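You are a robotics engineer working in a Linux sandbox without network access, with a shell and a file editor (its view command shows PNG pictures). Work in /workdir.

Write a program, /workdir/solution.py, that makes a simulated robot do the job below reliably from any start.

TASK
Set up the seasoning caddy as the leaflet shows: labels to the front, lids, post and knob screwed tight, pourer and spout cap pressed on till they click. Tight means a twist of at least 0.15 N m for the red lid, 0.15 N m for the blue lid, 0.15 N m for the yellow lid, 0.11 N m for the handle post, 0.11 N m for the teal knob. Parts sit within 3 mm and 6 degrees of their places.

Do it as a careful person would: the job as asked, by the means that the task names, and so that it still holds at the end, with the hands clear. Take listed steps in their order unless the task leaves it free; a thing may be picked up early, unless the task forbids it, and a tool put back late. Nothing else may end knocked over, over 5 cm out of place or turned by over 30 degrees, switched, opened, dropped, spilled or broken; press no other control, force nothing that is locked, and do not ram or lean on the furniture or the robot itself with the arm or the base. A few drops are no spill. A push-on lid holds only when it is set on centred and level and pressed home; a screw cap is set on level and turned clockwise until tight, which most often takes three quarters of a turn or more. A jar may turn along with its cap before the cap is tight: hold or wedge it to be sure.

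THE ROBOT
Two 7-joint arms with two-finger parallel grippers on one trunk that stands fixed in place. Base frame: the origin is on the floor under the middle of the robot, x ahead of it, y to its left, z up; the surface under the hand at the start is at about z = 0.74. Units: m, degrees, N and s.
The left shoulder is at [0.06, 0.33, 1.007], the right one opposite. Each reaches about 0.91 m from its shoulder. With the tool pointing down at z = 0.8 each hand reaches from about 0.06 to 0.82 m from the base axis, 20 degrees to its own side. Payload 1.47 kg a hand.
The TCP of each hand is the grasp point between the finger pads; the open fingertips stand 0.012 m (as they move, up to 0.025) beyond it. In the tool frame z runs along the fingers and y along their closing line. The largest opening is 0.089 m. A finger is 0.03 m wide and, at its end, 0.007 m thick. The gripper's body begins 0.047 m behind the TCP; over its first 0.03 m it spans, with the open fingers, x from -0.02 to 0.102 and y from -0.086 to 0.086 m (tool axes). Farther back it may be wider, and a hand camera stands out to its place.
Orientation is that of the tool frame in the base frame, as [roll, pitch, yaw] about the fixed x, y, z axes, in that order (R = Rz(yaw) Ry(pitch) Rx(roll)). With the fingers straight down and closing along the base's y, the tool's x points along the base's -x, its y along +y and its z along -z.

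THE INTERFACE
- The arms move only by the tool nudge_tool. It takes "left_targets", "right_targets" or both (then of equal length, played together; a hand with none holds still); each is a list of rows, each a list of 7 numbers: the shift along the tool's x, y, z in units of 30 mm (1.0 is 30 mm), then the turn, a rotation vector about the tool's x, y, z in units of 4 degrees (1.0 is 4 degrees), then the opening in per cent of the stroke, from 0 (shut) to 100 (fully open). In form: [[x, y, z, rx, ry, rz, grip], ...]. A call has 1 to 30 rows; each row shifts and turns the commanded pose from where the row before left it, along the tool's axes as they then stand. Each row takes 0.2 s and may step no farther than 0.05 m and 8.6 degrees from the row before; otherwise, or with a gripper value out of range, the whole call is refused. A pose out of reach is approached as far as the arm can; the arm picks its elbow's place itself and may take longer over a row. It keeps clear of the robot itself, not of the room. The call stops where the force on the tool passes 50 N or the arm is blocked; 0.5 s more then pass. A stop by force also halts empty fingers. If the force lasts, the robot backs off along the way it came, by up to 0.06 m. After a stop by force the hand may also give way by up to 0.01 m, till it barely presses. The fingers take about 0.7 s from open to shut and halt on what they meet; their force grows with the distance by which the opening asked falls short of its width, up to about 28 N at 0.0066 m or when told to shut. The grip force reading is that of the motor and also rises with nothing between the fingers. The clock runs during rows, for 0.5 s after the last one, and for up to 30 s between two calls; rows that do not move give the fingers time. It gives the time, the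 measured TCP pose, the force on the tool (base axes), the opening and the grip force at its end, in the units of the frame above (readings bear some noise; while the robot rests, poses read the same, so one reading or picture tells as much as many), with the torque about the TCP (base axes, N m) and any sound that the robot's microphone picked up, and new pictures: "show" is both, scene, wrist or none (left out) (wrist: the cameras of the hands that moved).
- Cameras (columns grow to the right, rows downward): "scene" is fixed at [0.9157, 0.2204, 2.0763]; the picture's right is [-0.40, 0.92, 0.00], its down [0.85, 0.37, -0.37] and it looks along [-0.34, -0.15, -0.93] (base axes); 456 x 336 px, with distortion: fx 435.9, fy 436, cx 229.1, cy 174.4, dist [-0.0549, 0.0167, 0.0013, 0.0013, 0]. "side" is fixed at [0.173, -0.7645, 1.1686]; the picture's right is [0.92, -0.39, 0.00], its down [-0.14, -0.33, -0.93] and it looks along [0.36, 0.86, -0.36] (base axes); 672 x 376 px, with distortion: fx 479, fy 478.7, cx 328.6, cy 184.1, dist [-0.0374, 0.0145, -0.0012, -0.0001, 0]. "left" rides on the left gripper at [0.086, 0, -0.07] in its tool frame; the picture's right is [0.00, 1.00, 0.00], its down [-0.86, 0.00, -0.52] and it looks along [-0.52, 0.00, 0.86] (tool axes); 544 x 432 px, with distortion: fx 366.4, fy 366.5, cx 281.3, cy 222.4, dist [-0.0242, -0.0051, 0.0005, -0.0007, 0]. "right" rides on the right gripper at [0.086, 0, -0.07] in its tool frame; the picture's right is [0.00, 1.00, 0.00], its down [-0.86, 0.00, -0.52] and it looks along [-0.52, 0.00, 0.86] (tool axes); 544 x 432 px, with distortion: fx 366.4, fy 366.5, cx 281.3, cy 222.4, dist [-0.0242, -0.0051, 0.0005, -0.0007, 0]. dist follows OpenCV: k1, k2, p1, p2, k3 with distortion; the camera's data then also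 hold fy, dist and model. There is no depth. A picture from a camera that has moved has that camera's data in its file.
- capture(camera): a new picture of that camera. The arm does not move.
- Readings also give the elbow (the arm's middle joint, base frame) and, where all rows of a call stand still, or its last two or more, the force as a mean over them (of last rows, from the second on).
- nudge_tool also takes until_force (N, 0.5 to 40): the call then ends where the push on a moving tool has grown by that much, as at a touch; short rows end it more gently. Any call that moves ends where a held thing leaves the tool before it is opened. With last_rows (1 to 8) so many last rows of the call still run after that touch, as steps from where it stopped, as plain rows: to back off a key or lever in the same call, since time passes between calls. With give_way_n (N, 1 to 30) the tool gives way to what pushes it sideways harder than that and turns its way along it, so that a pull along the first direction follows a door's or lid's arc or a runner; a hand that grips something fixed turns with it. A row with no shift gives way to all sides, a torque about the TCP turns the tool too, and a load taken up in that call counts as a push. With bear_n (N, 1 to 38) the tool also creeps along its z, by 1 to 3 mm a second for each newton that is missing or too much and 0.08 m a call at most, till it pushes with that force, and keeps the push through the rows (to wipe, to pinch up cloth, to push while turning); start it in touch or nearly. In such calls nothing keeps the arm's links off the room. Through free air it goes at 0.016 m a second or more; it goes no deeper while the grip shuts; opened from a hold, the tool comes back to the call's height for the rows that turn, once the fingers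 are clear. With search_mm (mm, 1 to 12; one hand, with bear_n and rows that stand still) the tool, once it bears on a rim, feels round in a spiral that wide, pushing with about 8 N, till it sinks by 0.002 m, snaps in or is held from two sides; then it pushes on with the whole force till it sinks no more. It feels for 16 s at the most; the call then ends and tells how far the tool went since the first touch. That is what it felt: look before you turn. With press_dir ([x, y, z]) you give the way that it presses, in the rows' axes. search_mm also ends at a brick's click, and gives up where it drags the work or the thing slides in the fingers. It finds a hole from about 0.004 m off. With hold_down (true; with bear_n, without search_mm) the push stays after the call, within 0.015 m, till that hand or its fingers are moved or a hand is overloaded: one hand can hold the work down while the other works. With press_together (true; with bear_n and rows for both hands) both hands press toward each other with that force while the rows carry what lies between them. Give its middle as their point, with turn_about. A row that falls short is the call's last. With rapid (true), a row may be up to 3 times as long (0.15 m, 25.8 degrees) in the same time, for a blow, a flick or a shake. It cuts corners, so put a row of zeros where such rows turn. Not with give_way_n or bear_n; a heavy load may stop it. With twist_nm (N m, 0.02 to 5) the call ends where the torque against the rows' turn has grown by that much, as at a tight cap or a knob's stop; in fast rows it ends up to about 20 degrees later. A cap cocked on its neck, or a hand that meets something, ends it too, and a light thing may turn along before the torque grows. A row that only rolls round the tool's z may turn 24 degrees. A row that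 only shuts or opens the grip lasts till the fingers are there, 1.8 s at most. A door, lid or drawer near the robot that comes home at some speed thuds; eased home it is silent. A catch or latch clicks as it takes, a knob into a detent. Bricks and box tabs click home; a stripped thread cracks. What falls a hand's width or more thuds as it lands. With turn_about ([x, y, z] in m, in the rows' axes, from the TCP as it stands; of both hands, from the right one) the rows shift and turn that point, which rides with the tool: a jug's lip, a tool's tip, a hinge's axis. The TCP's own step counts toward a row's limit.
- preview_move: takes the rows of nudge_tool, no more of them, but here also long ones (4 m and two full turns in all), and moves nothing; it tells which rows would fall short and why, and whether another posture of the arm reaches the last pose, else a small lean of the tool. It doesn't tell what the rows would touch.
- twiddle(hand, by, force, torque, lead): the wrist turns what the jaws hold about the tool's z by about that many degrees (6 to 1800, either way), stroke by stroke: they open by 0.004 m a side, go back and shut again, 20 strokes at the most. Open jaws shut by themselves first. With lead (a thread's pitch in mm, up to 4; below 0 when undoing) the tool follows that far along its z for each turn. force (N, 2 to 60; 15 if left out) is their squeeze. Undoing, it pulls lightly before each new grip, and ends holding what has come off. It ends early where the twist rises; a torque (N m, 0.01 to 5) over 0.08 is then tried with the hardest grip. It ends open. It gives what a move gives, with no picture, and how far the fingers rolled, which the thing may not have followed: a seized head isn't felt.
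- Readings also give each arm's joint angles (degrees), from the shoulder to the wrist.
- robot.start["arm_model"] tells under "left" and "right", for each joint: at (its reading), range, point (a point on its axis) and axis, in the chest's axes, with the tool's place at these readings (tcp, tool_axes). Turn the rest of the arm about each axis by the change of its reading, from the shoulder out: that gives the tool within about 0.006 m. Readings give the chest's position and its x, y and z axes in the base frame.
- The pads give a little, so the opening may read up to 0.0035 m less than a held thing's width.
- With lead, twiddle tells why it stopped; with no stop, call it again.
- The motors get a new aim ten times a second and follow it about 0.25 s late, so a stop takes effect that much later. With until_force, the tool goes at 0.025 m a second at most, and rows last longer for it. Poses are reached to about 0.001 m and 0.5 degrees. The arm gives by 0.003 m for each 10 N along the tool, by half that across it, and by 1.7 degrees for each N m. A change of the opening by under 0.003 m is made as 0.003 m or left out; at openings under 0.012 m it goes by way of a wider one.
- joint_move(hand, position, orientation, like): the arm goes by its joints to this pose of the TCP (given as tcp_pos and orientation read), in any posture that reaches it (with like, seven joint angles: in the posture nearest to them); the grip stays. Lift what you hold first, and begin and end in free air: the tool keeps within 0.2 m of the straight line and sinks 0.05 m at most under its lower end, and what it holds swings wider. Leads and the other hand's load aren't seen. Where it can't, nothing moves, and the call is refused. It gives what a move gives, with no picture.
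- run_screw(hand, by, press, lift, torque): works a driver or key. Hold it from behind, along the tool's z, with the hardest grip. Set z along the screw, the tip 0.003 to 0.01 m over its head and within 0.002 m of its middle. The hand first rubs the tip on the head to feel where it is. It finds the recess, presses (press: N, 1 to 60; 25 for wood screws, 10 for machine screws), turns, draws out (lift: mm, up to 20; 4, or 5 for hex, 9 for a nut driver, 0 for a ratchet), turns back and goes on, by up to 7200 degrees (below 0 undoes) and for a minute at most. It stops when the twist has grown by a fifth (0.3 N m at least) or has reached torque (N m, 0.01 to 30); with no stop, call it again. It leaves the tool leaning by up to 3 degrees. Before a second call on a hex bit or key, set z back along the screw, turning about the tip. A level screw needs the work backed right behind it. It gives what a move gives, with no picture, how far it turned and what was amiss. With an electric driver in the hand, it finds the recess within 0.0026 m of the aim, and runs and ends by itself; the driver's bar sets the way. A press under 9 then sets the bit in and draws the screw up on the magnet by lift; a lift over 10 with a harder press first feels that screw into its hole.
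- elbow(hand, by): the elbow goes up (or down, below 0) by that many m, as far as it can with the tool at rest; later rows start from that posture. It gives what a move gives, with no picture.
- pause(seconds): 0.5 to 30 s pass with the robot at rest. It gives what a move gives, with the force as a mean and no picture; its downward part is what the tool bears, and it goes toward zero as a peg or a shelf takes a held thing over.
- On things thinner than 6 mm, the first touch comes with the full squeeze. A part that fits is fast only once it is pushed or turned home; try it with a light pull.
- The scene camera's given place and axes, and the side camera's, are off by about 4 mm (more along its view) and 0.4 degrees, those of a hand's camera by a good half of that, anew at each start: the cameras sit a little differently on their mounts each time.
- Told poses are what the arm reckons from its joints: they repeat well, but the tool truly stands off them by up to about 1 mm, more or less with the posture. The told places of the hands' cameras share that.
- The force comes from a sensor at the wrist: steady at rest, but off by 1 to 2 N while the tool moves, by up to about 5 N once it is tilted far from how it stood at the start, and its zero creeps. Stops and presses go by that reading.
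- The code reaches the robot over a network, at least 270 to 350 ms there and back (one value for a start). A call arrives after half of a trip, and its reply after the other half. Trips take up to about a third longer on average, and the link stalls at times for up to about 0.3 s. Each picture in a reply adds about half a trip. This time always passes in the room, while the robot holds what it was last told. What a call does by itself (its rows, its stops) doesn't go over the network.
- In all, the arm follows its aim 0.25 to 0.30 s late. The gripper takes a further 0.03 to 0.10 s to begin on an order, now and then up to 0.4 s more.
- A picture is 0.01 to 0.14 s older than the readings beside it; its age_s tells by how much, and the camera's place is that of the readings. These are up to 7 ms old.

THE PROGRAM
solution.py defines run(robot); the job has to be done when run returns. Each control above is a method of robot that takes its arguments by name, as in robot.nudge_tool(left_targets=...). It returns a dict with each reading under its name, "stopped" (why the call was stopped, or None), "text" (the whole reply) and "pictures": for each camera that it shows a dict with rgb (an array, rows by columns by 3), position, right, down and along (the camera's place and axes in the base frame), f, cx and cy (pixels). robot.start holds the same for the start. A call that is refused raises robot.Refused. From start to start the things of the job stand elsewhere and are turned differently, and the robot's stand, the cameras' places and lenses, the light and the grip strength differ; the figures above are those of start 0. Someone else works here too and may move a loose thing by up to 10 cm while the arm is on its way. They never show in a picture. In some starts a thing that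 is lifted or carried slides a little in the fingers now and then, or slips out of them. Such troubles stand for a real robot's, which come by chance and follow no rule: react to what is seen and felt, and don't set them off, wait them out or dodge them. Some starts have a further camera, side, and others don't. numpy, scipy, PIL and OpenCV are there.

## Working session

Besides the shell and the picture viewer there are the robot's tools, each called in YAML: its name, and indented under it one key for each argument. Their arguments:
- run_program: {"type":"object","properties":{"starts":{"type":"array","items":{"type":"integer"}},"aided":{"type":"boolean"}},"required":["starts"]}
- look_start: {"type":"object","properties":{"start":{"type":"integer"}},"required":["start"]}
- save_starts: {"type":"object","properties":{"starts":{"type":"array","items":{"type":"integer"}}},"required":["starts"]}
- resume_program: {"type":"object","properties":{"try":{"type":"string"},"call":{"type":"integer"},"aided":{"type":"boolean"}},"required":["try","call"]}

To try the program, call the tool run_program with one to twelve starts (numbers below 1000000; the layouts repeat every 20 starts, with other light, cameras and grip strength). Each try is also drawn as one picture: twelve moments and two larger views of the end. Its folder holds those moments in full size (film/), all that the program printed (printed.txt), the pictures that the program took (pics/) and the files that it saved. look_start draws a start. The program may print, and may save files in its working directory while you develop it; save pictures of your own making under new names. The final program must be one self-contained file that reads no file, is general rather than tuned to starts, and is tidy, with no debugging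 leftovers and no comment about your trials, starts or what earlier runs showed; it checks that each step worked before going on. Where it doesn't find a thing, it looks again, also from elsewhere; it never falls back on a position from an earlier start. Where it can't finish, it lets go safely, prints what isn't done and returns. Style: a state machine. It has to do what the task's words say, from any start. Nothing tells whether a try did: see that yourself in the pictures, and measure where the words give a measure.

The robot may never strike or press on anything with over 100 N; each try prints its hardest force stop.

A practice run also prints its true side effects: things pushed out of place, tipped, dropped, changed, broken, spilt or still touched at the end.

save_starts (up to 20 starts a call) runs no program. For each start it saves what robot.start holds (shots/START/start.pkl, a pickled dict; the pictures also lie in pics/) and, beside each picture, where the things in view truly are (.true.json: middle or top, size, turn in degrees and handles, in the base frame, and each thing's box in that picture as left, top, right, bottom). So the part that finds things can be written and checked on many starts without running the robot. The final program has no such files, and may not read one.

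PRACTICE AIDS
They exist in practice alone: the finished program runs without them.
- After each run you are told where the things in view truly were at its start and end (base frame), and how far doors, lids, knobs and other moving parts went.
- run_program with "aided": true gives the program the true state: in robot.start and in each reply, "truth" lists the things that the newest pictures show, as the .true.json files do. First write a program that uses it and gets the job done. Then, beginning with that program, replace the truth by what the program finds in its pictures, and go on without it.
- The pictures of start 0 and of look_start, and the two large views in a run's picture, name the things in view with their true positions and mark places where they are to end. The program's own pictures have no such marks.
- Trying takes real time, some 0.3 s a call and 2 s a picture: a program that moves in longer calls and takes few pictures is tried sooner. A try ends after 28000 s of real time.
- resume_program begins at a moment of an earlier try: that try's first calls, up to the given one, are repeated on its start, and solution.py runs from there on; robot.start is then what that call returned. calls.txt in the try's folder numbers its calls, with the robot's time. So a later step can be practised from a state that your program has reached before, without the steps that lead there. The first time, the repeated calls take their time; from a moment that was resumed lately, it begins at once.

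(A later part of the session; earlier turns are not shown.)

```bash
cd /workdir; cat dev/p4_vision.py
```

```text
TINT = np.array([[1, -1, 0], [0, -1, 1], [1 / 3, 1 / 3, 1 / 3]], np.float32)
CAMERA_PLACE = np.array([0.086, 0, -0.07])
# Straight pieces of a wide open finger's outline as the camera sees it, in mm along the tool's axes.
FINGER_OUTLINE = np.array([[(11.0, 44.4, 11.15), (-9.0, 44.4, 11.15)], [(-14.95, 44.4, 7.0), (-14.95, 44.4, -9.0)],
                           [(13.95, 48.0, 11.75), (13.95, 51.5, 11.75)], [(13.95, 52.45, 11.0), (13.95, 52.45, -1.0)],
                           [(13.95, 53.4, -7.0), (13.95, 53.4, -16.0)]])


def sample(image, uv):
    """The picture's values at any array of pixel places."""
    flat = np.resize(uv.reshape(-1, 2).astype(np.float32), (uv.size // 1024 + 1, 512, 2))
    values = cv2.remap(image, flat, None, cv2.INTER_LINEAR, borderMode=cv2.BORDER_REPLICATE)
    return values.reshape(-1, *image.shape[2:])[:uv.size // 2].reshape(*uv.shape[:-1], *image.shape[2:])


def table_in(image, hue, widths):
    """The table's hue in a picture, sought from a guess, with a coarse map of tints and of where it shows."""
    small = cv2.resize(np.log(image + 8) @ TINT.T, None, fx=0.125, fy=0.125, interpolation=cv2.INTER_AREA)
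    rough = np.abs(small[..., 2] - cv2.medianBlur(small[..., 2], 5))
    for width in widths:
        weight = np.exp(-np.sum((small[..., :2] - hue) ** 2, axis=2) / (2 * width ** 2) - (rough / 0.04) ** 2)
        weight = np.float32(weight * (small[..., 2] > 3.9) + 1e-9)
        hue = np.average(small[..., :2].reshape(-1, 2), axis=0, weights=weight.ravel())
    return hue, small, weight


def tints(image, hue):
    """Redness, blueness and brightness of each pixel against the table round it, on a log scale."""
    _, small, weight = table_in(image, hue, (0.03,))
    table = np.r_[hue, np.average(small[..., 2], weights=weight)]
    for blur, amount in ((10, [0.02, 0.02, 1e-3]), (3, [0.3, 0.3, 0.02])):
        table = (cv2.GaussianBlur(weight[..., None] * small, (0, 0), blur) + amount * table) / (
            cv2.GaussianBlur(weight, (0, 0), blur)[..., None] + amount)
    return np.log(image + 8) @ TINT.T - cv2.resize(np.float32(table), image.shape[1::-1])


def likeness(tint, colour):
    """How well tints fit a colour, from 0 to 1; cameras differ in how strong they make it."""
    hue, (darkest, brightest) = np.array(COLOURS[colour][:2], np.float32), COLOURS[colour][2:]
    strength = np.clip(tint[..., :2] @ hue / (hue @ hue + 1e-9), 0.55, 1.4)
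    spread = 0.03 + 0.12 * np.linalg.norm(hue)
    off = np.maximum(np.maximum(darkest - tint[..., 2], tint[..., 2] - brightest), 0) / 0.15
    like = np.exp(-0.5 * (np.sum((tint[..., :2] - strength[..., None] * hue) ** 2, axis=-1) / spread ** 2 + off ** 2))
    return like if colour == "table" else like * (1 - likeness(tint, "table"))


def twisted(T, twist):
    """A pose shifted, and turned about its own origin, along the base's axes."""
    return pose(T[:3, 3] + twist[:3], Rotation.from_rotvec(twist[3:]).as_matrix() @ T[:3, :3])


def aimed(eye, target, yaw):
    """A tool pose, turned as near to `yaw` as it can be, whose camera sees a target from this place."""
    R = pointing_down(yaw)
    ray, wanted = R @ unit([-0.42, 0, 1]), unit(target - eye)
    axis = unit(np.cross(ray, wanted))
    R = turn(axis, angle_about(axis, ray, wanted)) @ R
    return pose(eye - R @ CAMERA_PLACE, R)


def told_mount(picture, tool):
    axes = Rotation.from_matrix(np.array([picture["right"], picture["down"], picture["along"]]).T)
    return np.linalg.solve(tool, pose(picture["position"], axes.as_matrix()))


class Camera:
    """What is known of a hand's camera: its mount on the tool, and the hue that it gives the table."""

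    def __init__(self, picture, tool):
        self.mount, self.hue = told_mount(picture, tool), np.array([0.07, -0.16])

    def calibrate(self, views):
        """Takes both from views over the table with the fingers wide open, and gives these views anew."""
        told = np.array([told_mount(view.picture, view.tool) for view in views])
        self.mount = pose(told[:, :3, 3].mean(axis=0), Rotation.from_matrix(told[:, :3, :3]).mean().as_matrix())
        self.hue = np.median([table_in(view.image, self.hue, (0.08, 0.05, 0.03, 0.03))[0] for view in views], axis=0)
        view = View(views[0].picture, pose(), views[0].opening, self)
        view.image = np.mean([view.image for view in views], axis=0)
        ends = np.vstack([FINGER_OUTLINE, FINGER_OUTLINE * [1, -1, 1]]) / 1000
        points = np.linspace(ends[:, 0], ends[:, 1], 10).reshape(-1, 3)
        tangents = np.tile(unit(ends[:, 1] - ends[:, 0]), (10, 1))
        free = np.diag([0.008, 0.006, 0.008, 0.004, 0.004, 0.004])
        seen_at, support = fit(lambda T: [Outline(view, T, points, tangents)], pose(), free)
        if support > 0.5:
            self.mount = np.linalg.solve(seen_at, self.mount)
        return [View(view.picture, view.tool, view.opening, self) for view in views]


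class View:
    """A picture of a hand's camera, with the tool's pose and the fingers' opening."""

    def __init__(self, picture, tool, opening, camera):
        self.picture, self.tool, self.opening = picture, tool, opening
        self.frame = tool @ camera.mount
        self.eye = self.frame[:3, 3]
        self.focus = np.array([picture["f"], picture.get("fy", picture["f"])])
        self.centre = np.array([picture["cx"], picture["cy"]])
        self.lens = picture.get("dist", np.zeros(5))
        self.image = cv2.GaussianBlur(picture["rgb"].astype(np.float32), (0, 0), 0.7)
        self.size = np.array(self.image.shape[1::-1])
        self.tint = tints(self.image, camera.hue)
        self.likeness = functools.lru_cache(maxsize=2)(functools.partial(likeness, self.tint))
        self.drawn = None, None

    def project(self, points):
        local = inward(self.frame, points)
        x, y = np.moveaxis(np.clip(local[..., :2] / np.maximum(local[..., 2:], 1e-3), -1.5, 1.5), -1, 0)
        k1, k2, p1, p2, k3 = self.lens
        r = x * x + y * y
        scale = 1 + r * (k1 + r * (k2 + r * k3)) + 2 * p1 * y + 2 * p2 * x
        return np.stack([x * scale + p2 * r, y * scale + p1 * r], -1) * self.focus + self.centre

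    def frames(self, uv, border=3):
        return ((uv > border) & (uv < self.size - 1 - border)).all(axis=-1)

    def depths(self, things):
        """For each pixel, the distance beyond which the fingers or one of these things hide everything."""
        state = [thing.pose.tobytes() for thing in things]
        if self.drawn[0] == state:
            return self.drawn[1]
        depth = np.full(self.size[::-1], np.inf, np.float32)
        self.drawn = state, depth
        parts = [(np.linalg.norm(wire - self.eye, axis=1).max(), wire)
                 for shape, T in [(gripper(self.opening), self.tool)] + [(t.shape, t.pose) for t in things]
                 for wire in (outward(T, prism.wire) for prism in shape.in_sight)]
        for far, wire in sorted(parts, key=lambda part: -part[0]):
            hull = cv2.convexHull(np.rint(self.project(wire)).astype(np.int32))
            cv2.fillConvexPoly(depth, hull, float(far))
            cv2.polylines(depth, [hull], True, float(far), 7)
        return depth

    def pixels(self, points):
        """Each point's row and column, and whether it is in the picture."""
        uv = self.project(points)
        column, row = np.moveaxis(np.clip(np.rint(uv), 0, self.size - 1).astype(int), -1, 0)
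        return (row, column), self.frames(uv)

    def plainly_shows(self, points, things):
        """Each point's pixel, and whether the point lies before the fingers and all of these things."""
        at, inside = self.pixels(points)
        return at, inside & (self.depths(things)[at] > np.linalg.norm(points - self.eye, axis=-1))

    def shows(self, points, shape, T, others):
        """Which of a placed shape's points are in the picture and hidden by nothing."""
        seen = self.frames(self.project(points))
        way = outward(T, shape.middle) - self.eye
        for other, at, grown in [(shape, T, -0.0004), (gripper(self.opening), self.tool, 0.002)] + [
                (thing.shape, thing.pose, 0.002) for thing in others]:
            middle = outward(at, other.middle) - self.eye
            aside = middle - way * np.clip(middle @ way / (way @ way), 0, 1)
            if not seen.any() or np.linalg.norm(aside) > shape.radius + other.radius:
                continue
            eye, local = inward(at, self.eye), inward(at, points)
            for prism in other.in_sight:
                seen &= ~prism.hides(eye, local, grown)
        return seen


class Outline:
    """Edges that a body at T should show in a view, and how they move in it with the body."""

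    def __init__(self, view, T, points, tangents):
        self.view, self.points, self.tangents = view, outward(T, points), tangents
        self.uv = view.project(self.points)
        slopes = (view.project(self.points[:, None] + 1e-4 * np.eye(3)) - self.uv[:, None]) / 1e-4
        along = np.einsum("ni,nij->nj", tangents @ T[:3, :3].T, slopes)
        self.normals = unit(along[:, ::-1] * [1, -1])
        self.push = np.einsum("nij,nj->ni", slopes, self.normals)
        self.motion = np.c_[self.push, np.cross(self.points - T[:3, 3], self.push)]
        self.length = np.minimum(np.linalg.norm(along, axis=1) * EDGE_SPACING / 2.5, 1)

    def contrast(self, reach):
        """The steps in colour across each edge, every half pixel to `reach` pixels either side."""
        offsets = np.arange(-2 * reach - 1, 2 * reach + 2) / 2
        line = sample(self.view.image, self.uv[:, None] + offsets[:, None] * self.normals[:, None])
        middle = line[:, 2 * reach - 3:2 * reach + 6].mean(axis=(1, 2))
        return np.linalg.norm(line[:, 2:] - line[:, :-2], axis=2) / (middle[:, None] + 25)

    def offsets(self, reach):
        """How many pixels away the nearest clear edge lies, and how clear it is, from 0 to 1."""
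        step = self.contrast(reach + 1)
        before, here, after = step[:, :-2], step[:, 1:-1], step[:, 2:]
        places = np.arange(-2 * reach - 1, 2 * reach + 2) / 2 + 0.25 * (after - before) / np.maximum(
            2 * here - before - after, 1e-6)
        clear = np.where((here >= before) & (here > after), here ** 2 / (here ** 2 + FAINT ** 2), 0)
        best = np.argmax(clear * np.sqrt(here) / (1 + (places / reach) ** 2), axis=1)[:, None]
        return np.clip(np.take_along_axis(places, best, 1)[:, 0], -9, 9), np.take_along_axis(clear, best, 1)[:, 0]

    def measure(self, reach=2):
        """The offsets, and the weight that each deserves."""
        offsets, clear = self.offsets(reach)
        return offsets, self.length * clear / (1 + (offsets / (0.45 * reach)) ** 2) ** 2


def outlines(shape, T, views, others):
    found = []
    for view in views:
        if view.frames(view.project(outward(T, shape.middle)), -1500 * shape.radius):
            eye = inward(T, view.eye)
            points, tangents = (np.vstack(a) for a in zip(*(p.edge_points(eye) for p in shape.prisms if p.edges)))
            seen = view.shows(outward(T, points), shape, T, others)
            if seen.any():
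                found.append(Outline(view, T, points[seen], tangents[seen]))
    return found


def imprint(shape, T, view, others):
    """A placed shape's clear edges just where a view shows them, as points and directions in the shape's frame."""
    for outline in outlines(shape, T, [view], others):
        offsets, clear = outline.offsets(3)
        points = outline.points + outline.push * (offsets / dot(outline.push, outline.push))[:, None]
        kept = (clear > 0.4) & (np.abs(offsets) < 3)
        if kept.any():
            return inward(T, points[kept]), outline.tangents[kept]
    return None


def fit(outlines_at, T, free):
    """Moves a body till its edges lie on those seen. `free` holds the twists by which it may be off at most.

    Gives the pose and the share of its edges that the pictures bear out."""
    found = outlines_at(T)
    if not found:
        return T, 0.0
    motion = np.vstack([o.motion for o in found]) @ free.T
    spans = np.abs(motion).max(axis=0)
    reach = int(min(spans.sum(), 60)) + 3
    step = np.vstack([np.sqrt(np.minimum(o.contrast(reach), 0.4)) * o.length[:, None] for o in found])
    pitch = max(1.0, (np.prod(2 * spans[spans > 3] + 1) / 6000) ** (1 / max(np.sum(spans > 3), 1)))
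    grid = np.stack(np.meshgrid(*(np.linspace(-1, 1, 2 * math.ceil(s / pitch) + 1) if s > 3 else 0.0
                                  for s in spans)), -1)
    grid, some = grid.reshape(-1, len(free)), np.arange(0, len(step), 1 + len(step) // 500)
    columns = np.clip(np.rint(2 * (grid @ motion[some].T + reach)), 0, 4 * reach).astype(int)
    amount = grid[np.argmax(step[some, columns].sum(axis=1) * (1 - 0.02 * dot(grid, grid)))]
    for reach in (4, 3, 2, 2):
        found = outlines_at(twisted(T, amount @ free))
        if not found:
            return T, 0.0
        motion = np.vstack([o.motion for o in found]) @ free.T
        offsets, weights = (np.concatenate(a) for a in zip(*(o.measure(reach) for o in found)))
        amount = amount + np.linalg.solve((motion.T * weights) @ motion + np.eye(len(free)),
                                          (motion.T * weights) @ offsets - amount)
    return twisted(T, amount @ free), weights.sum() / max(sum(o.length.sum() for o in found), 12)


def on_table(shift, degrees=0.0):
    """The twists of a thing that stays on the table."""
    return np.diag([shift, shift, 0, 0, 0, math.radians(degrees)])[[0, 1, 5] if degrees else [0, 1]]


def agreement(shape, T, views, others):
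    """How well the pictures show a placed shape's colours, from 0 to 1, and how many times over they show it."""
    shares, shown = [], []
    for prism, points, normals in shape.paint:
        points, total, like = outward(T, points), 0.0, 0.0
        for view in views:
            facing = dot(normals @ T[:3, :3].T, unit(view.eye - points))
            weight = facing * (facing > 0.2) * view.shows(points, shape, T, others)
            like += weight @ likeness(sample(view.tint, view.project(points)), prism.colour)
            total += weight.sum()
        if total > 1:
            shares.append(like / total)
        shown.append(total / len(points))
    return np.mean(shares) if shares else 0.0, np.mean(shown)


def colour_layers(shape, rest):
    """Level cuts through a resting shape: colour, height, points inside and points just outside."""
    layers = []
    for prism, points, normals in shape.paint:
        wire, top = outward(rest, prism.wire), outward(rest, points[normals @ rest[2, :3] > 0.6])
        hull = cv2.convexHull(wire[:, :2].astype(np.float32))[:, 0]
        rim = np.linspace(hull, np.roll(hull, 1, axis=0), 4).reshape(-1, 2)
        centre = (hull.min(axis=0) + hull.max(axis=0)) / 2
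        around = rim + 0.007 * unit(rim - centre)
        if len(top) > 2:
            layers.append((prism.colour, top[:, 2].mean(), top[:, :2], around))
        for z in np.arange(wire[:, 2].min() + 0.015, wire[:, 2].max() - 0.025, 0.04):
            layers.append((prism.colour, z, centre + 0.7 * (rim - centre), around))
    return layers


def likely_places(kind, rest, views, others, low, high, count):
    """The poses on the table between two corners at which a kind's colours show best from above."""
    cell, shape = 0.003, SHAPES[kind]
    rest = pose([*-outward(rest, shape.middle)[:2], 0]) @ rest
    margin = math.ceil(shape.radius / cell) + 4
    xs, ys = (np.arange(a - margin * cell, b + margin * cell, cell) for a, b in zip(low, high))
    layers, maps = colour_layers(shape, rest), []
    for colour, z, _, _ in layers:
        grid = np.stack(np.broadcast_arrays(xs[:, None], ys, z), -1)
        maps.append(colour_map(colour, grid, views, others))
    period = PERIODS.get(kind, 1) if rest[2, 2] > 0.5 else 360
    yaws, scores = np.arange(0.0, period, np.clip(0.6 / shape.radius, 3, 15)), []
    for yaw in yaws:
        score = 0.0
        for like, (_, _, inside, around) in zip(maps, layers):
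            kernel = np.zeros((2 * margin + 1,) * 2, np.float32)
            for points, weight in ((inside, 1.0), (around, -0.8)):
                cells = np.rint(points @ turn(UP, yaw)[:2, :2].T / cell).astype(int) + margin
                np.add.at(kernel, tuple(cells.T), weight / len(points))
            score = score + cv2.filter2D(like, -1, kernel)
        scores.append(score[margin:-margin, margin:-margin] / len(layers))
    best, places = np.max(scores, axis=0), []
    while len(places) < count and best.max() > 0.08:
        i, j = np.unravel_index(best.argmax(), best.shape)
        yaw = yaws[np.argmax([score[i, j] for score in scores])]
        places.append((best[i, j], standing([xs[i + margin], ys[j + margin], 0], yaw) @ rest))
        best[max(i - 7, 0):i + 8, max(j - 7, 0):j + 8] = 0
    return places


def colour_map(colour, points, views, others):
    """How much each point shows a colour, over the views that have it in plain sight."""
    like, seen = 0.0, 0.5
    for view in views:
        at, free = view.plainly_shows(points, others)
        like, seen = like + free * view.likeness(colour)[at], seen + free
    return np.float32(like / seen)
```

```bash
cd /workdir; cat dev/p5_scene.py
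```

```text
# The scores above which a thing counts as seen beyond doubt and as seen, and below which it counts as gone.
CLEAR, SURE, UNSURE = 0.55, 0.28, 0.2
# The gap between the table's edge and the wall, and the height of the block in which the spoon stands.
SKIRTING, SPOON_BLOCK = 0.011, 0.03


def sight(kind, T, views, others, free):
    """Fits a kind to the pictures near a pose. Gives the pose, and how well they bear it out, from 0 to 1."""
    shape = SHAPES[kind]
    T, support = fit(lambda at: outlines(shape, at, views, others), T, free)
    for view in views if kind == "sifter" else ():
        eye, ring = inward(T, view.eye), outward(T, SIFTER_HOLES)
        if np.linalg.norm(eye) < 0.25 and unit(eye)[2] > 0.6:
            centred, found = find_holes(T, view)
            if found < view.shows(ring, shape, T, others).sum() / 2 - 0.5:
                return T, 0.0
            if found > 2.2:
                T, support = centred, 1.0
    return T, math.sqrt(support * agreement(shape, T, views, others)[0])


def find_holes(T, view):
    """Centres a sifter on the dark holes that a view shows in its top. Gives its pose and about how many they are."""
    cell, steps = 0.0004, np.arange(-50, 51)
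    points = outward(T, np.stack(np.broadcast_arrays(cell * steps[:, None], cell * steps, SIFTER_HOLES[0, 2]), -1))
    shade = np.log(sample(view.image, view.project(points)).mean(axis=-1) + 8)
    spots = cv2.blur(np.minimum(cv2.morphologyEx(shade, cv2.MORPH_BLACKHAT, np.ones((15, 15))), 1), (5, 5))
    rings = np.rint(SIFTER_HOLES @ turn(UP, np.arange(0.0, 45.0, 3.0)) / cell).astype(int)
    counts = np.max([sum(spots[32 + i:69 + i, 32 + j:69 + j] for i, j, _ in ring) for ring in rings], axis=0)
    best = np.unravel_index(counts.argmax(), counts.shape)
    return T @ pose([*(np.array(best) - 18) * cell, 0]), counts.max()


def table_round(thing, views, others):
    """The share of the ground round a thing that looks like the table."""
    outline = outward(thing.pose, thing.shape.wire[::7]) * [1, 1, 0] + TABLE * UP
    away = unit((outline - thing.middle) * [1, 1, 0])
    return colour_map("table", np.vstack([outline + 0.015 * away, outline + 0.04 * away]), views, others).mean()


def sightings(kind, leans, views, others, low, high, count):
    """The things of a kind that the pictures may show between two corners, each with a score."""
    turns = {**dict.fromkeys(POCKETS, (0, 30, 60)), "spoon": (0, 180)}.get(kind, (0,))
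    for lean in leans:
        free = on_table(0.007, 3 if kind == "caddy" else 17 * (kind in PERIODS or lean % 180 > 0))
        for likely, T in likely_places(kind, resting(kind, lean), views, others, low, high, count):
            T, score = max((sight(kind, T @ standing([0, 0, 0], yaw), views, others, free)
                            for yaw in (turns if lean == 0 else (0,))), key=lambda found: found[1])
            thing = Thing(kind, T)
            score *= min(1, table_round(thing, views, others) / 0.3)
            if kind in CONTENTS and lean == 0:
                read_mouth(thing, views, others)
                score *= 1.1 * math.exp(-contents_misfit(thing, kind) / 30)
            yield (likely * score ** 2) ** (1 / 3), thing


def read_mouth(shaker, views, others):
    """Notes what tint shows in a shaker's mouth."""
    points = outward(shaker.pose, 0.008 * heading(np.arange(0.0, 360.0, 30.0)) + 0.0858 * UP)
    for view in views:
        weight = view.shows(points, shaker.shape, shaker.pose, others) * unit(view.eye - points)[:, 2] ** 4
        shaker.mouth += np.r_[weight @ sample(view.tint, view.project(points)), weight.sum()]


def contents_misfit(shaker, kind):
    """How far a shaker is from being of this kind, by what shows in its mouth and by its label's colour."""
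    label = shaker.label_hue @ unit(COLOURS[POCKETS[kind][1]][:2])
    return np.sum(((shaker.mouth[:3] / shaker.mouth[3] - CONTENTS[kind]) / [0.03, 0.03, 0.1]) ** 2) - 100 * label


def name_shakers(shakers, kinds):
    """Gives these shakers those of the kinds that suit them best, taken together."""
    names = min(itertools.permutations(kinds, len(shakers)), key=lambda order: sum(
        map(contents_misfit, shakers, order)))
    for shaker, kind in zip(shakers, names):
        shaker.kind, shaker.shape = kind, SHAPES[kind]


def side_of(bottle, number):
    """The middle of where a label would be on one of a bottle's sides, with y into the bottle."""
    return bottle.pose @ standing([0, 0, 0], 90 * number) @ pose([0, -0.0229, 0.043])


def read_label(bottle, views, others):
    """Notes on which of a bottle's sides the two coloured bars of its label show, and in what hue."""
    across, up = np.meshgrid(np.linspace(-0.011, 0.011, 6), np.linspace(-0.016, 0.016, 17))
    shades = np.array([[*unit(COLOURS[colour][:2]), -0.4] for _, colour in POCKETS.values()]).T
    for number, view in itertools.product(range(4), views):
        side = side_of(bottle, number)
        points = outward(side, np.stack([across, 0 * up, up], -1))
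        facing = -unit(inward(side, view.eye))[1]
        if facing > 0.2 and view.shows(points.reshape(-1, 3), bottle.shape, bottle.pose, others).mean() > 0.95:
            tint = sample(view.tint, view.project(points)).mean(axis=1)
            rows = tint @ shades
            bars = np.max(np.minimum(rows[:5].max(axis=0), rows[-5:].max(axis=0)) - rows[5:-5].min(axis=0))
            if bars > max(0.15, bottle.bars.max()):
                bottle.label_hue = max(tint[:, :2], key=np.linalg.norm)
            bottle.bars[number] = max(bottle.bars[number], bars)
            bottle.sights[number] = max(bottle.sights[number], facing)


def label_sides(bottle):
    """The numbers of the sides that may still bear the label, the likeliest first."""
    sides = sorted(range(4), key=lambda side: 0.1 * bottle.sights[side] - bottle.bars[side])
    if bottle.bars[sides[0]] > 0.08 + 2 * bottle.bars[sides[1:]].max():
        return sides[:1]
    return [side for side in sides if bottle.sights[side] < 0.4 or bottle.bars[side] > 0.08] or sides


def sight_bowl(spoon, view):
    """Fits the D that a standing spoon's bowl shows from straight above. Gives its pose and the fit's support."""
    arc, middle = heading(np.linspace(12.0, 168.0, 15)), [0, -0.0057, 0.1]
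    chord = np.linspace(-0.012, 0.012, 16)[:, None] * [1, 0, 0] + middle, np.tile([1.0, 0, 0], (16, 1))
    dome = arc * [0.0136, 0.0118, 0] + middle, unit(np.cross(UP, arc) * [13.6, 11.8, 0])
    T, support = max((fit(lambda at: [Outline(view, at, *chord), Outline(view, at, *dome)],
                          spoon.pose @ standing([0, 0, 0], yaw), on_table(0.006, 17)) for yaw in range(0, 360, 30)),
                     key=lambda found: found[1])
    return fit(lambda at: [Outline(view, at, *chord)], T, on_table(0.0004, 8))[0], support


def is_end_for_end(thing, view):
    """Whether a thing's bore, which is darker than the rim round it, shows at the other end than was thought."""
    sees_top = inward(thing.pose, view.eye)[2] > 0
    ring, end = heading(np.arange(0.0, 360.0, 15.0)), thing.shape.high[2] * sees_top * UP
    inside, outside, darkness = BORES[thing.kind]
    bore, rim = (np.median(sample(view.image, view.project(outward(thing.pose, radius * ring + end))))
                 for radius in (inside, outside))
    return (bore < darkness * rim) == sees_top


def first_step(places, tint, size, otherwise):
    """The first of these places, one for each row of a map, at which the tint changes all along the row."""
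    change = ndimage.uniform_filter1d(tint[3:] - tint[:-3], 15, axis=1)
    steps = np.median(np.linalg.norm(change, axis=2), axis=1)
    first = np.argmax(steps > size)
    return places[first + steps[first:first + 5].argmax():][1:3].mean() if steps[first] > size else otherwise


class Scene:
    """What is known of the table: its front edge, the wall, the job's things and the relief of all else."""

    CELL = 0.01
    AXES = np.arange(0.1, 0.95, CELL), np.arange(-0.65, 0.75, CELL), TABLE + np.arange(CELL / 2, 0.28, CELL)
    VOXELS = np.stack(np.meshgrid(*AXES, indexing="ij"), -1)

    def __init__(self):
        """Until it has been seen, the wall is taken to be near, and the table full of things as tall as the post."""
        self.front, self.wall = self.AXES[0][0], 0.485
        self.things, self.decoys, self.lost, self.doubts = [], [], [], []
        self.fill(0.16)

    def fill(self, height):
        self.relief = np.full(self.VOXELS.shape[:2], round(height / self.CELL))
        self.carve([])

    def of(self, kind):
        return [thing for thing in self.things if thing.kind == kind]

    def without(self, *things):
        return [thing for thing in self.things + self.decoys if thing not in things]

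    def top_of(self, thing):
        """The uppermost of the things that are mounted on a thing's axis."""
        return next((self.top_of(rider) for rider in self.things if rider.base is thing and thing.base), thing)

    def missing(self):
        wanted = collections.Counter(list(SHAPES) + ["sifter"] * (len(CONTENTS) - 1))
        return list((wanted - collections.Counter(thing.kind for thing in self.things)).elements())

    def move(self, thing, T):
        """Gives a thing a new pose, and takes along what is mounted on it."""
        for rider in self.things:
            if rider.base is thing:
                self.move(rider, T @ np.linalg.solve(thing.pose, rider.pose))
        thing.pose = T

    def lose(self, thing):
        """Notes that a thing isn't where it was. What fails to be it twice in one place is something else."""
        self.lost.append(thing)
        if thing.kind != "caddy":
            self.things.remove(thing)
            known = any(other.kind == thing.kind and other.overlaps(thing) for other in self.doubts)
            (self.decoys if known else self.doubts).append(thing)

    def refit(self, thing, views, shift=0.006):
        """Corrects the place of a thing and of all on its axis, if the views bear it out. Gives their score."""
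        degrees = 2 if thing.kind == "caddy" else 12 * (thing.kind in POCKETS or thing.lies)
        T, score = sight(thing.kind, thing.pose, views, self.without(thing), on_table(shift, degrees))
        if score < CLEAR and thing.base is None:
            far, far_score = sight(thing.kind, thing.pose, views, self.without(thing), on_table(0.016, 1.5 * degrees))
            T, score = (far, far_score) if far_score > score + 0.1 else (T, score)
        lowest = thing
        while lowest.base and lowest.base.base:
            lowest = lowest.base
        if score > SURE:
            self.move(lowest, T @ np.linalg.solve(thing.pose, lowest.pose))
        return score

    def reorient(self, thing, views):
        """Finds the way in which a thing rests, by trying every way against close views. Gives their score."""
        kind, spot = thing.kind, thing.middle * [1, 1, 0]
        found = [sight(kind, standing(spot, yaw) @ resting(kind, lean), views, self.without(thing),
                       on_table(0.01, 17 * (kind in PERIODS or lean % 180 > 0)))
                 for lean in leans_of(kind) for yaw in range(0, 360 if lean % 180 else PERIODS.get(kind, 1), 30)]
        T, score = max(found, key=lambda sighting: sighting[1])
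        if score > UNSURE:
            thing.pose = T
        return score

    def verify(self, views, held=None):
        """Brings the loose things that these views show up to date, and loses those that aren't there."""
        loose = [thing for thing in self.things if thing.base is None and thing is not held]
        for thing in loose:
            shown = agreement(thing.shape, thing.pose, views, self.without(thing))[1]
            score = self.refit(thing, views) if shown > 0.12 else SURE
            if score < UNSURE and shown > 0.2:
                self.lose(thing)
            elif score > SURE and thing.kind in POCKETS:
                read_label(thing, views, self.without(thing))
                read_mouth(thing, views, self.without(thing))
        shakers = [thing for thing in loose if thing.kind in CONTENTS and thing in self.things]
        name_shakers(shakers, [thing.kind for thing in shakers])

    def measure_table(self, views):
        """Finds the table's front edge, and its left one, along which the wall stands."""
        xs, ys = np.arange(0.15, 0.75, 0.002), np.arange(-0.3, 0.7, 0.002)
        points = np.stack(np.broadcast_arrays(xs[:, None], ys, TABLE), -1)
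        total, count = 0.0, 1e-6
        for view in views:
            at, seen = view.plainly_shows(points, [])
            total, count = total + seen[..., None] * view.tint[at], count + seen[..., None]
        top = total / count
        self.front = first_step(xs[xs < 0.45][::-1], top[xs < 0.45][::-1, ys < 0.4], 0.22, self.front)
        left = top[xs > self.front][:, ys > 0.38].swapaxes(0, 1)
        self.wall = first_step(ys[ys > 0.38], left, 0.09, self.wall - SKIRTING) + SKIRTING

    def carve(self, views):
        """Lowers the relief to where these views see the table, or one of the job's things, through it."""
        for view in views:
            standing_there = np.arange(self.VOXELS.shape[2]) < self.relief[..., None]
            points = self.VOXELS[standing_there]
            at, inside = view.pixels(points)
            patches = ndimage.label(cv2.medianBlur(view.likeness("table"), 5) > 0.4)[0]
            table = (patches[at] > 0) & (np.bincount(patches.ravel())[patches[at]] > 0.03 * patches.size)
            depth = view.depths(self.things)[at]
            standing_there[standing_there] = ~(inside & np.where(
                np.isfinite(depth), np.linalg.norm(points - view.eye, axis=1) < depth, table))
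            self.relief = np.cumprod(standing_there, axis=2).sum(axis=2)
        for thing in self.things:
            apart = thing.shape.distance(inward(thing.pose, self.VOXELS[:, :, 0]))
            self.relief[apart < 0.01] = 0
            if thing.kind == "spoon":
                self.relief[apart < 0.05] = np.minimum(self.relief[apart < 0.05], round(SPOON_BLOCK / self.CELL))
        height = self.relief * np.outer(self.AXES[0] > self.front + 0.01, self.AXES[1] < self.wall - 2 * SKIRTING)
        # Small patches are shadows. What else stands out is either low or leans back, as the leaflet does.
        patches = ndimage.label(height, np.ones((3, 3)))[0]
        height[np.bincount(patches.ravel())[patches] < 14] = 0
        for i in range(1, len(height)):
            height[i] = np.minimum(height[i], np.maximum(height[i - 1] + 2, 7))
        empty = np.arange(self.VOXELS.shape[2] + 10) >= height[..., None]
        self.room = (ndimage.distance_transform_edt(empty) - 0.5) * self.CELL

    def relief_gap(self, points):
        cells = (points - self.VOXELS[0, 0, 0]) / self.CELL
        return ndimage.map_coordinates(self.room, np.moveaxis(cells, -1, 0), order=1, mode="nearest")

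    def gap(self, shape, T, others, within, walled=True):
        """The distance from a placed shape to the relief, these things and the wall, or `within` if larger."""
        points = outward(T, shape.wire)
        gap = min(within, self.relief_gap(points).min(), self.wall - points[:, 1].max() if walled else within)
        for thing in others:
            gap = shape.gap(T, thing.shape, thing.pose, gap)
        return gap

    def find(self, views, low=(-1, -1), high=(1, 1), toppled=False):
        """Looks for the missing things between two corners of the table."""
        low, high = np.maximum(low, [self.front - 0.01, -0.5]), np.minimum(high, [0.8, self.wall - 0.02])
        missing, found = self.missing(), []
        shakers = [kind for kind in CONTENTS if kind in missing]
        for needed in (0.4, 0.36, 0.2):
            sought = ["caddy"] if "caddy" in missing and needed == 0.4 else missing
            spare = [kind for kind in shakers if kind in missing]
            pool = [sighting for kind in set(sought) for sighting in sightings(
                kind, leans_of(kind) if toppled else (0, 90) if kind == "cap" else (0,), views, self.without(), low, high,
                sought.count(kind) + 2)]
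            for score, thing in sorted(pool, key=lambda sighting: -sighting[0]):
                wanted = thing.kind if thing.kind in missing or thing.kind not in spare else next(
                    (kind for kind in spare if kind in missing), None)
                if score > needed and wanted in missing and not any(map(thing.overlaps, self.without())):
                    missing.remove(wanted)
                    thing.inspected &= not toppled and score > SURE
                    found.append(thing)
                    self.things.append(thing)
        name_shakers([thing for thing in found if thing.kind in CONTENTS], shakers)

    def follow_caddy(self, caddy, views):
        """Looks for a caddy that has been moved, with all that is on it."""
        others = [thing for thing in self.without(caddy) if thing.base is None]
        near = sightings("caddy", (0,), views, others, caddy.middle[:2] - 0.13, caddy.middle[:2] + 0.13, 3)
        score, seen = max(near, key=lambda sighting: sighting[0], default=(0, None))
        if score > UNSURE:
            self.move(caddy, seen.pose)
```

```bash
cd /workdir; cat dev/p6_plan.py dev/p8_steps.py
```

```text
# In mm: a kind's width between the pads, the height at which they meet it, and how far the fingertips go past that.
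GRIPS = {**dict.fromkeys(CONTENTS, (45.9, 54, 13)), "cruet": (45.9, 64, 14), "sifter": (34.3, 13, 3),
         **dict.fromkeys(LIDS, (43.7, 14, 9)), "pourer": (31.6, 11, 7),
         "cap": (17.7, 13, 9), "post": (24.5, 110, 20), "knob": (42.2, 23, 19), "spoon": (27.5, 100, 10)}
HOMES = {"left": pose([0.3, 0.3, 1.08], pointing_down(0)), "right": pose([0.27, -0.45, 1.08], pointing_down(0))}
GRASP_PITCHES = (0, 10, -10, 20, -20, 30, -30, 45, -45, 60, -60, 90, -90, 135, -135)
WIDE, PLAY = 0.0888, 0.009

Stance = collections.namedtuple("Stance", "cost tool rise q")
Transfer = collections.namedtuple("Transfer", "cost hand opening pick goal")


def other_hand(hand):
    return HANDS[1 - HANDS.index(hand)]


def width_of(kind):
    return GRIPS[kind][0] / 1000


def fingertips(opening):
    """How far the fingertips stand beyond the TCP."""
    return gripper(opening).high[2]


def turns_of(kind):
    """The directions about a thing's axis in which the camera may stand when a hand holds it."""
    return (90, 270) if kind == "spoon" else range(0, 360, PERIODS.get(kind, 30))


def grasps(kind):
    """The tool poses, in a thing's frame, that hold it from above, each with a cost, the cheapest first."""
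    width, height, depth = np.array(GRIPS[kind]) / 1000
    found = []
    for pitch, aside in itertools.product(GRASP_PITCHES, (0, 0.011, -0.011)):
        lean = math.radians(abs(pitch))
        past = max(depth * math.cos(lean) - 0.01 * math.sin(lean), 0.0045) if pitch else depth
        pad = pose([-aside, 0, past - fingertips(width)])
        found.append((abs(pitch) / 12 + 200 * abs(aside), pose(height * UP, pointing_down(0, pitch)) @ pad))
    return sorted(found, key=lambda grasp: grasp[0])


def level_jawed(tools):
    return [tool for tool in tools if abs(tool[2, 1]) < 0.2]


def between(start, end, step, degrees=8.0):
    """Poses along the straight way from one to another, the last included."""
    shift, twist = end[:3, 3] - start[:3, 3], rotvec(end[:3, :3] @ start[:3, :3].T)
    count = max(1, math.ceil(np.linalg.norm(shift) / step), math.ceil(np.degrees(np.linalg.norm(twist)) / degrees))
    return [twisted(start, np.r_[shift, twist] * (i + 1) / count) for i in range(count)]


class Planner:
    """Finds grasps, postures and ways that keep an arm clear of all that the scene holds."""

    def __init__(self, body, scene):
        self.body, self.arms, self.scene = body, body.arms, scene

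    def arm_gaps(self, hand, q):
        """For each posture, how near the arm's links come to the wall, the relief, the things or the other arm."""
        other, radii = other_hand(hand), Arm.BALLS[:, 4]
        balls = self.arms[hand].balls(q)
        gaps = np.minimum(self.scene.wall - balls[..., 1], self.scene.relief_gap(balls))
        if (balls[..., 2] - radii).min() < TABLE + 0.22:
            gaps = np.min([gaps, balls[..., 2] - TABLE] + [
                thing.shape.distance(inward(thing.pose, balls)) for thing in self.scene.things], axis=0)
        idle = self.arms[other].balls(self.body.homes[other][None])[0]
        apart = (np.linalg.norm(balls[:, :, None] - idle, axis=-1) - radii - 0.03).min(axis=2)
        return (np.minimum(gaps, apart) - radii).min(axis=1)

    def hand_gap(self, hand, tool, opening, others, within):
        shape = gripper(opening)
        points = outward(tool, shape.wire)
        pillar = np.linalg.norm((points - self.arms[hand].shoulder)[:, :2], axis=1).min() - 0.085
        idle = np.linalg.norm(inward(HOMES[other_hand(hand)], points) - [0.02, 0, -0.1], axis=1).min() - 0.16
        table = 3 * (points[:, 2].min() - TABLE)
        return self.scene.gap(shape, tool, others, min(within, pillar, idle, table))

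    def glides(self, hand, q, corners):
        """The postures in which the arm follows straight ways through these tool poses, or None if it can't."""
        arm = self.arms[hand]
        poses = [T for ends in zip([arm.tool_at(q)] + corners, corners) for T in between(*ends, 0.02)]
        way = arm.follow(q, poses)
        if way is None or arm.room(way).min() < min(4, arm.room(q).min() - 0.5):
            return None
        gaps, bent = self.arm_gaps(hand, np.vstack([q, way])), way[:, 3].min() > min(34, q[3] - 0.5)
        return way if bent and gaps.min() > min(0.008, gaps[0] - 0.002) else None

    def stance(self, hand, tool, opening, others, rises=(0.0,)):
        """The best way for an arm to take this tool pose and to hover over it by one of the rises, or None."""
        arm = self.arms[hand]
        across = -tool[1, 3] * np.sign(arm.shoulder[1])
        if tool[2, 2] > -0.4 or across > 0.4 or np.linalg.norm(tool[:3, 3] - arm.shoulder) > 0.9:
            return None
        q, lean = arm.postures(tool[:3, 3], tool[:3, :3])
        gap = self.hand_gap(hand, tool, opening, others, 0.015) if len(q) else 0
        if gap < 0.0025:
            return None
        gaps = self.arm_gaps(hand, q)
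        costs = ((lean / 40) ** 2 + np.sum(np.maximum(1 - arm.room(q) / 25, 0) ** 2, axis=1) * 3
                 + np.maximum(1 - gaps / 0.06, 0) ** 2 * 4 + np.maximum(60 - q[:, 3], 0) / 15
                 + np.clip(1 - q[:, 5] / 25, 0, 1.5) * 3 + (np.abs(q[:, [0, 2, 4]]) / 200).sum(axis=1)
                 + (1 - gap / 0.015) ** 2 * 3 + 8 * max(across, 0) + 1e3 * (gaps < 0.01))
        best = costs.argmin()
        for number, rise in enumerate(rises if costs[best] < 1e3 else ()):
            way = self.glides(hand, q[best], [raised(tool, rise)])
            if way is not None and all(self.hand_gap(hand, T, opening, others, 0.003) > 0.002
                                       for T in between(tool, raised(tool, rise), 0.03)):
                return Stance(costs[best] + number, tool, rise, way[-1])
        return None

    def stances(self, hand, tools, opening, others, rises=(0.0,)):
        """Those of the tool poses that an arm can take, the best first."""
        now = self.body.joints(hand)
        found = filter(None, (self.stance(hand, tool, opening, others, rises) for tool in tools))
        return sorted(found, key=lambda stance: stance.cost + np.abs(stance.q - now).max() / 600)

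    def is_clear(self, hand, way, opening, load, margin, swung):
        """Whether the hand and its load keep a margin through these postures. Swung ones also count the wall."""
        others = self.scene.without(load and load[0])
        for q in way:
            tool = self.arms[hand].tool_at(q)
            if self.hand_gap(hand, tool, opening, others, margin) < margin:
                return False
            if load and self.scene.gap(load[0].shape, tool @ load[1], others, margin, swung) < margin:
                return False
        return True

    def escapes(self, hand, q, level, opening, load):
        """Straight ways from a posture up to a level: their cost, their corners and the posture at the end."""
        tool = self.arms[hand].tool_at(q)
        rise = max(level - tool[2, 3], 0)
        back = unit(([0.42, 0.3 * self.arms[hand].shoulder[1], 0] - tool[:3, 3]) * [1, 1, 0])
        found = []
        for cost, upright, away in ((0, 1, 0), (1, 1, 0.12), (2, 0.4, 0.12), (3, 0, 0.12)):
            corners = [raised(tool, upright * rise), pose(tool[:3, 3] + rise * UP + away * back, tool[:3, :3])]
            way = self.glides(hand, q, corners)
            if way is not None and (not away or self.is_clear(hand, way[1:], opening, load, 0.002, False)):
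                found.append((cost, corners, way[-1]))
        return found

    def swing(self, hand, start, end, opening, load):
        """The postures at which to halt on a move by the joints, or None if that move isn't clear."""
        way = np.linspace(start, end, 2 + int(np.max(np.abs(end - start) / [2, 2, 2, 2, 4, 4, 8])))
        gaps = self.arm_gaps(hand, way)
        order = np.argsort(np.arange(len(way)) * 0.618 % 1)
        if gaps.min() < min(0.02, gaps[[0, -1]].min() - 0.003) or not self.is_clear(
                hand, way[order], opening, load, 0.02, True):
            return None
        points, halts, first = self.arms[hand].forward(way)[0], [], 0
        for last in range(2, len(way)):
            part = points[first:last + 1]
            if np.linalg.norm(part - np.linspace(part[0], part[-1], len(part)), axis=1).max() > 0.1 or (
                    part[:, 2].min() < part[[0, -1], 2].min() - 0.025):
                first = last - 1
                halts.append(way[first])
        return halts + [end]

    def route(self, hand, start, end, opening, load=None):
        """A way between two postures: corners to rise through, postures to swing through, corners to sink through.

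        A load is the thing held, with its pose in the tool's frame; it is carried low."""
        heights = self.arms[hand].forward(np.array([start, end]))[0][:, 2]
        lowest = heights.max() if load else TABLE + 0.23
        for level in lowest + np.array([0, 0.025, 0.05, 0.08, 0.12, 0.17, 0.24, -0.03, -0.06]):
            pairs = itertools.product(*(self.escapes(hand, q, level, opening, load) for q in (start, end)))
            for (_, up, first), (_, down, last) in sorted(pairs, key=lambda pair: pair[0][0] + pair[1][0]):
                halts = self.swing(hand, first, last, opening, load)
                if halts:
                    return up, halts, [down[0], self.arms[hand].tool_at(end)]
        return None

    def lookouts(self, hands, target, eyes):
        """Hands and stances, the best first, whose camera sees a point from one of these places."""
        found = []
        for hand, eye in itertools.product(hands, eyes):
            tools = [aimed(eye, target, yaw) for yaw in range(0, 360, 45)]
            found += [(stance.cost + 4 * (1 + stance.tool[2, 2]) + self.body.is_home(hand), hand, stance)
                      for stance in self.stances(hand, tools, WIDE, self.scene.without())]
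        return [entry[1:] for entry in sorted(found, key=lambda entry: entry[0])]

    def picks(self, hand, thing, grasp, turns):
        """The openings and stances, the best first, in which a hand can take a thing with this grasp."""
        top = outward(thing.pose, thing.shape.wire)[:, 2].max()
        tools = level_jawed(thing.pose @ standing([0, 0, 0], yaw) @ grasp for yaw in turns)
        for play in (2 * PLAY, PLAY) if tools else ():
            opening = width_of(thing.kind) + play
            over = top - outward(tools[0], gripper(opening).wire)[:, 2].min()
            stances = self.stances(hand, tools, opening, self.scene.without(thing), (over + 0.03, over + 0.012))
            if stances:
                return [(opening, stance._replace(cost=stance.cost + 1.5 * (play == PLAY))) for stance in stances]
        return []

    def places(self, hand, thing, hold, goal, sunk):
        """The stances, the best first, that set a held thing at its goal, into which it sinks that far."""
        turns = (0,) if thing.kind in PERIODS else turns_of(thing.kind)
        tools = level_jawed(goal @ standing([0, 0, 0], yaw) @ np.linalg.inv(hold) for yaw in turns)
        return self.stances(hand, tools, width_of(thing.kind) + PLAY, self.scene.without(thing),
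                            (sunk + 0.03, sunk + 0.018, sunk + 0.008))

    def transfer(self, thing, goal, sunk, coaxial):
        """The best way to take a thing and set it at its goal in one go, or None."""
        kind, best = thing.kind, None
        groups = [[yaw] for yaw in turns_of(kind)] if kind in PERIODS else [turns_of(kind)]
        for (cost, grasp), hand, turns in itertools.product(grasps(kind)[:1 if coaxial else None], HANDS, groups):
            if best and best.cost < cost + 1:
                break
            for opening, pick in self.picks(hand, thing, grasp, turns)[:1]:
                hold = np.linalg.solve(pick.tool, thing.pose)
                for place in self.places(hand, thing, hold, goal, sunk)[:1]:
                    total = cost + pick.cost + place.cost
                    if (best is None or total < best.cost) and self.route(
                            hand, pick.q, place.q, width_of(kind), (thing, hold)):
                        best = Transfer(total, hand, opening, pick, goal)
        return best

    def free_spots(self, thing):
        """Places on the table with much room round them, near its middle, the best first."""
        scene, points = self.scene, Scene.VOXELS[::2, ::2, 1].reshape(-1, 3)
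        room = np.min([scene.relief_gap(points), points[:, 0] - scene.front, scene.wall - points[:, 1] - 0.05] + [
            other.shape.distance(inward(other.pose, points)) for other in scene.without(thing)], axis=0)
        costs = np.linalg.norm((points[:, :2] - [0.42, 0]) * [1.5, 1], axis=1) - 5 * np.minimum(room, 0.08)
        costs[room < 0.045] = 1
        spots = []
        while len(spots) < 6 and costs.min() < 0.5:
            spots.append(points[costs.argmin()] * [1, 1, 0])
            costs[np.linalg.norm(points[:, :2] - spots[-1][:2], axis=1) < 0.07] = 1
        return spots

    def rests(self, thing, yaw):
        """Poses on free spots in which a thing may be set down: upright or, if it isn't upright now, lying."""
        kind, spots = thing.kind, self.free_spots(thing)
        upright = [(0, by) for by in ((0, 45, 90, 135) if kind in PERIODS else (0,)) if kind != "spoon"]
        lying = [(90, by) for by in range(0, 360, 45) if kind == "spoon" or tilt_of(thing.pose) > 45]
        for ways in (upright, lying):
            for spot, (lean, by) in itertools.product(spots, ways):
                T = standing(spot, yaw + by) @ resting(kind, lean)
                if self.scene.gap(thing.shape, T, self.scene.without(thing), 0.01) == 0.01:
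                    yield T

    def relay(self, thing, goal, sunk, coaxial):
        """A way to set a thing down on a free spot from which it can go to its goal in one go, or None."""
        stood = thing.pose
        for there in self.rests(thing, yaw_of(goal)):
            found = self.transfer(thing, there, 0.0, False)
            thing.pose = there
            onward = found and self.transfer(thing, goal, sunk, coaxial)
            thing.pose = stood
            if onward:
                return found
        return None


class Step:
    """One part's place in the leaflet, under that number. Lengths are given in mm.

    `place` is where it ends on its base; it sinks `sunk` into that, and comes to `rest` that far above its
    place before it is screwed (at that `pitch`, to that `torque` in N m) or pressed on."""

    def __init__(self, number, kind, base, place, sunk, rest=0.0, pitch=None, torque=None, pressed=False):
        self.number, self.kind, self.base = number, kind, base
        self.pitch, self.torque, self.pressed = pitch, torque, pressed
        self.place, self.sunk, self.rest = pose(np.array(place) / 1000), sunk / 1000, rest / 1000
        self.name = f"{kind} on the {base}"
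        self.tries = 0


def leaflet():
    return [*(Step(2, kind, "caddy", (x, 0, 10), 20) for kind, (x, _) in POCKETS.items()),
            *(Step(3, "sifter", shaker, (0, 0, 78), 8) for shaker in CONTENTS),
            *(Step(4, POCKETS[shaker][1] + " lid", shaker, (0, 0, 75), 20, 4.5, 4.0, 0.36) for shaker in CONTENTS),
            Step(5, "pourer", "cruet", (0, 0, 100), 12, 1, pressed=True),
            Step(6, "cap", "pourer", (0, 0, 24), 14, 2, pressed=True),
            Step(7, "post", "caddy", (0, 20, 30), 14, 6, 1.25, 0.3),
            Step(8, "knob", "post", (0, 0, 130), 12, 9, 1.25, 0.3),
            Step(9, "spoon", "caddy", (0, -34, 30), 28)]
```

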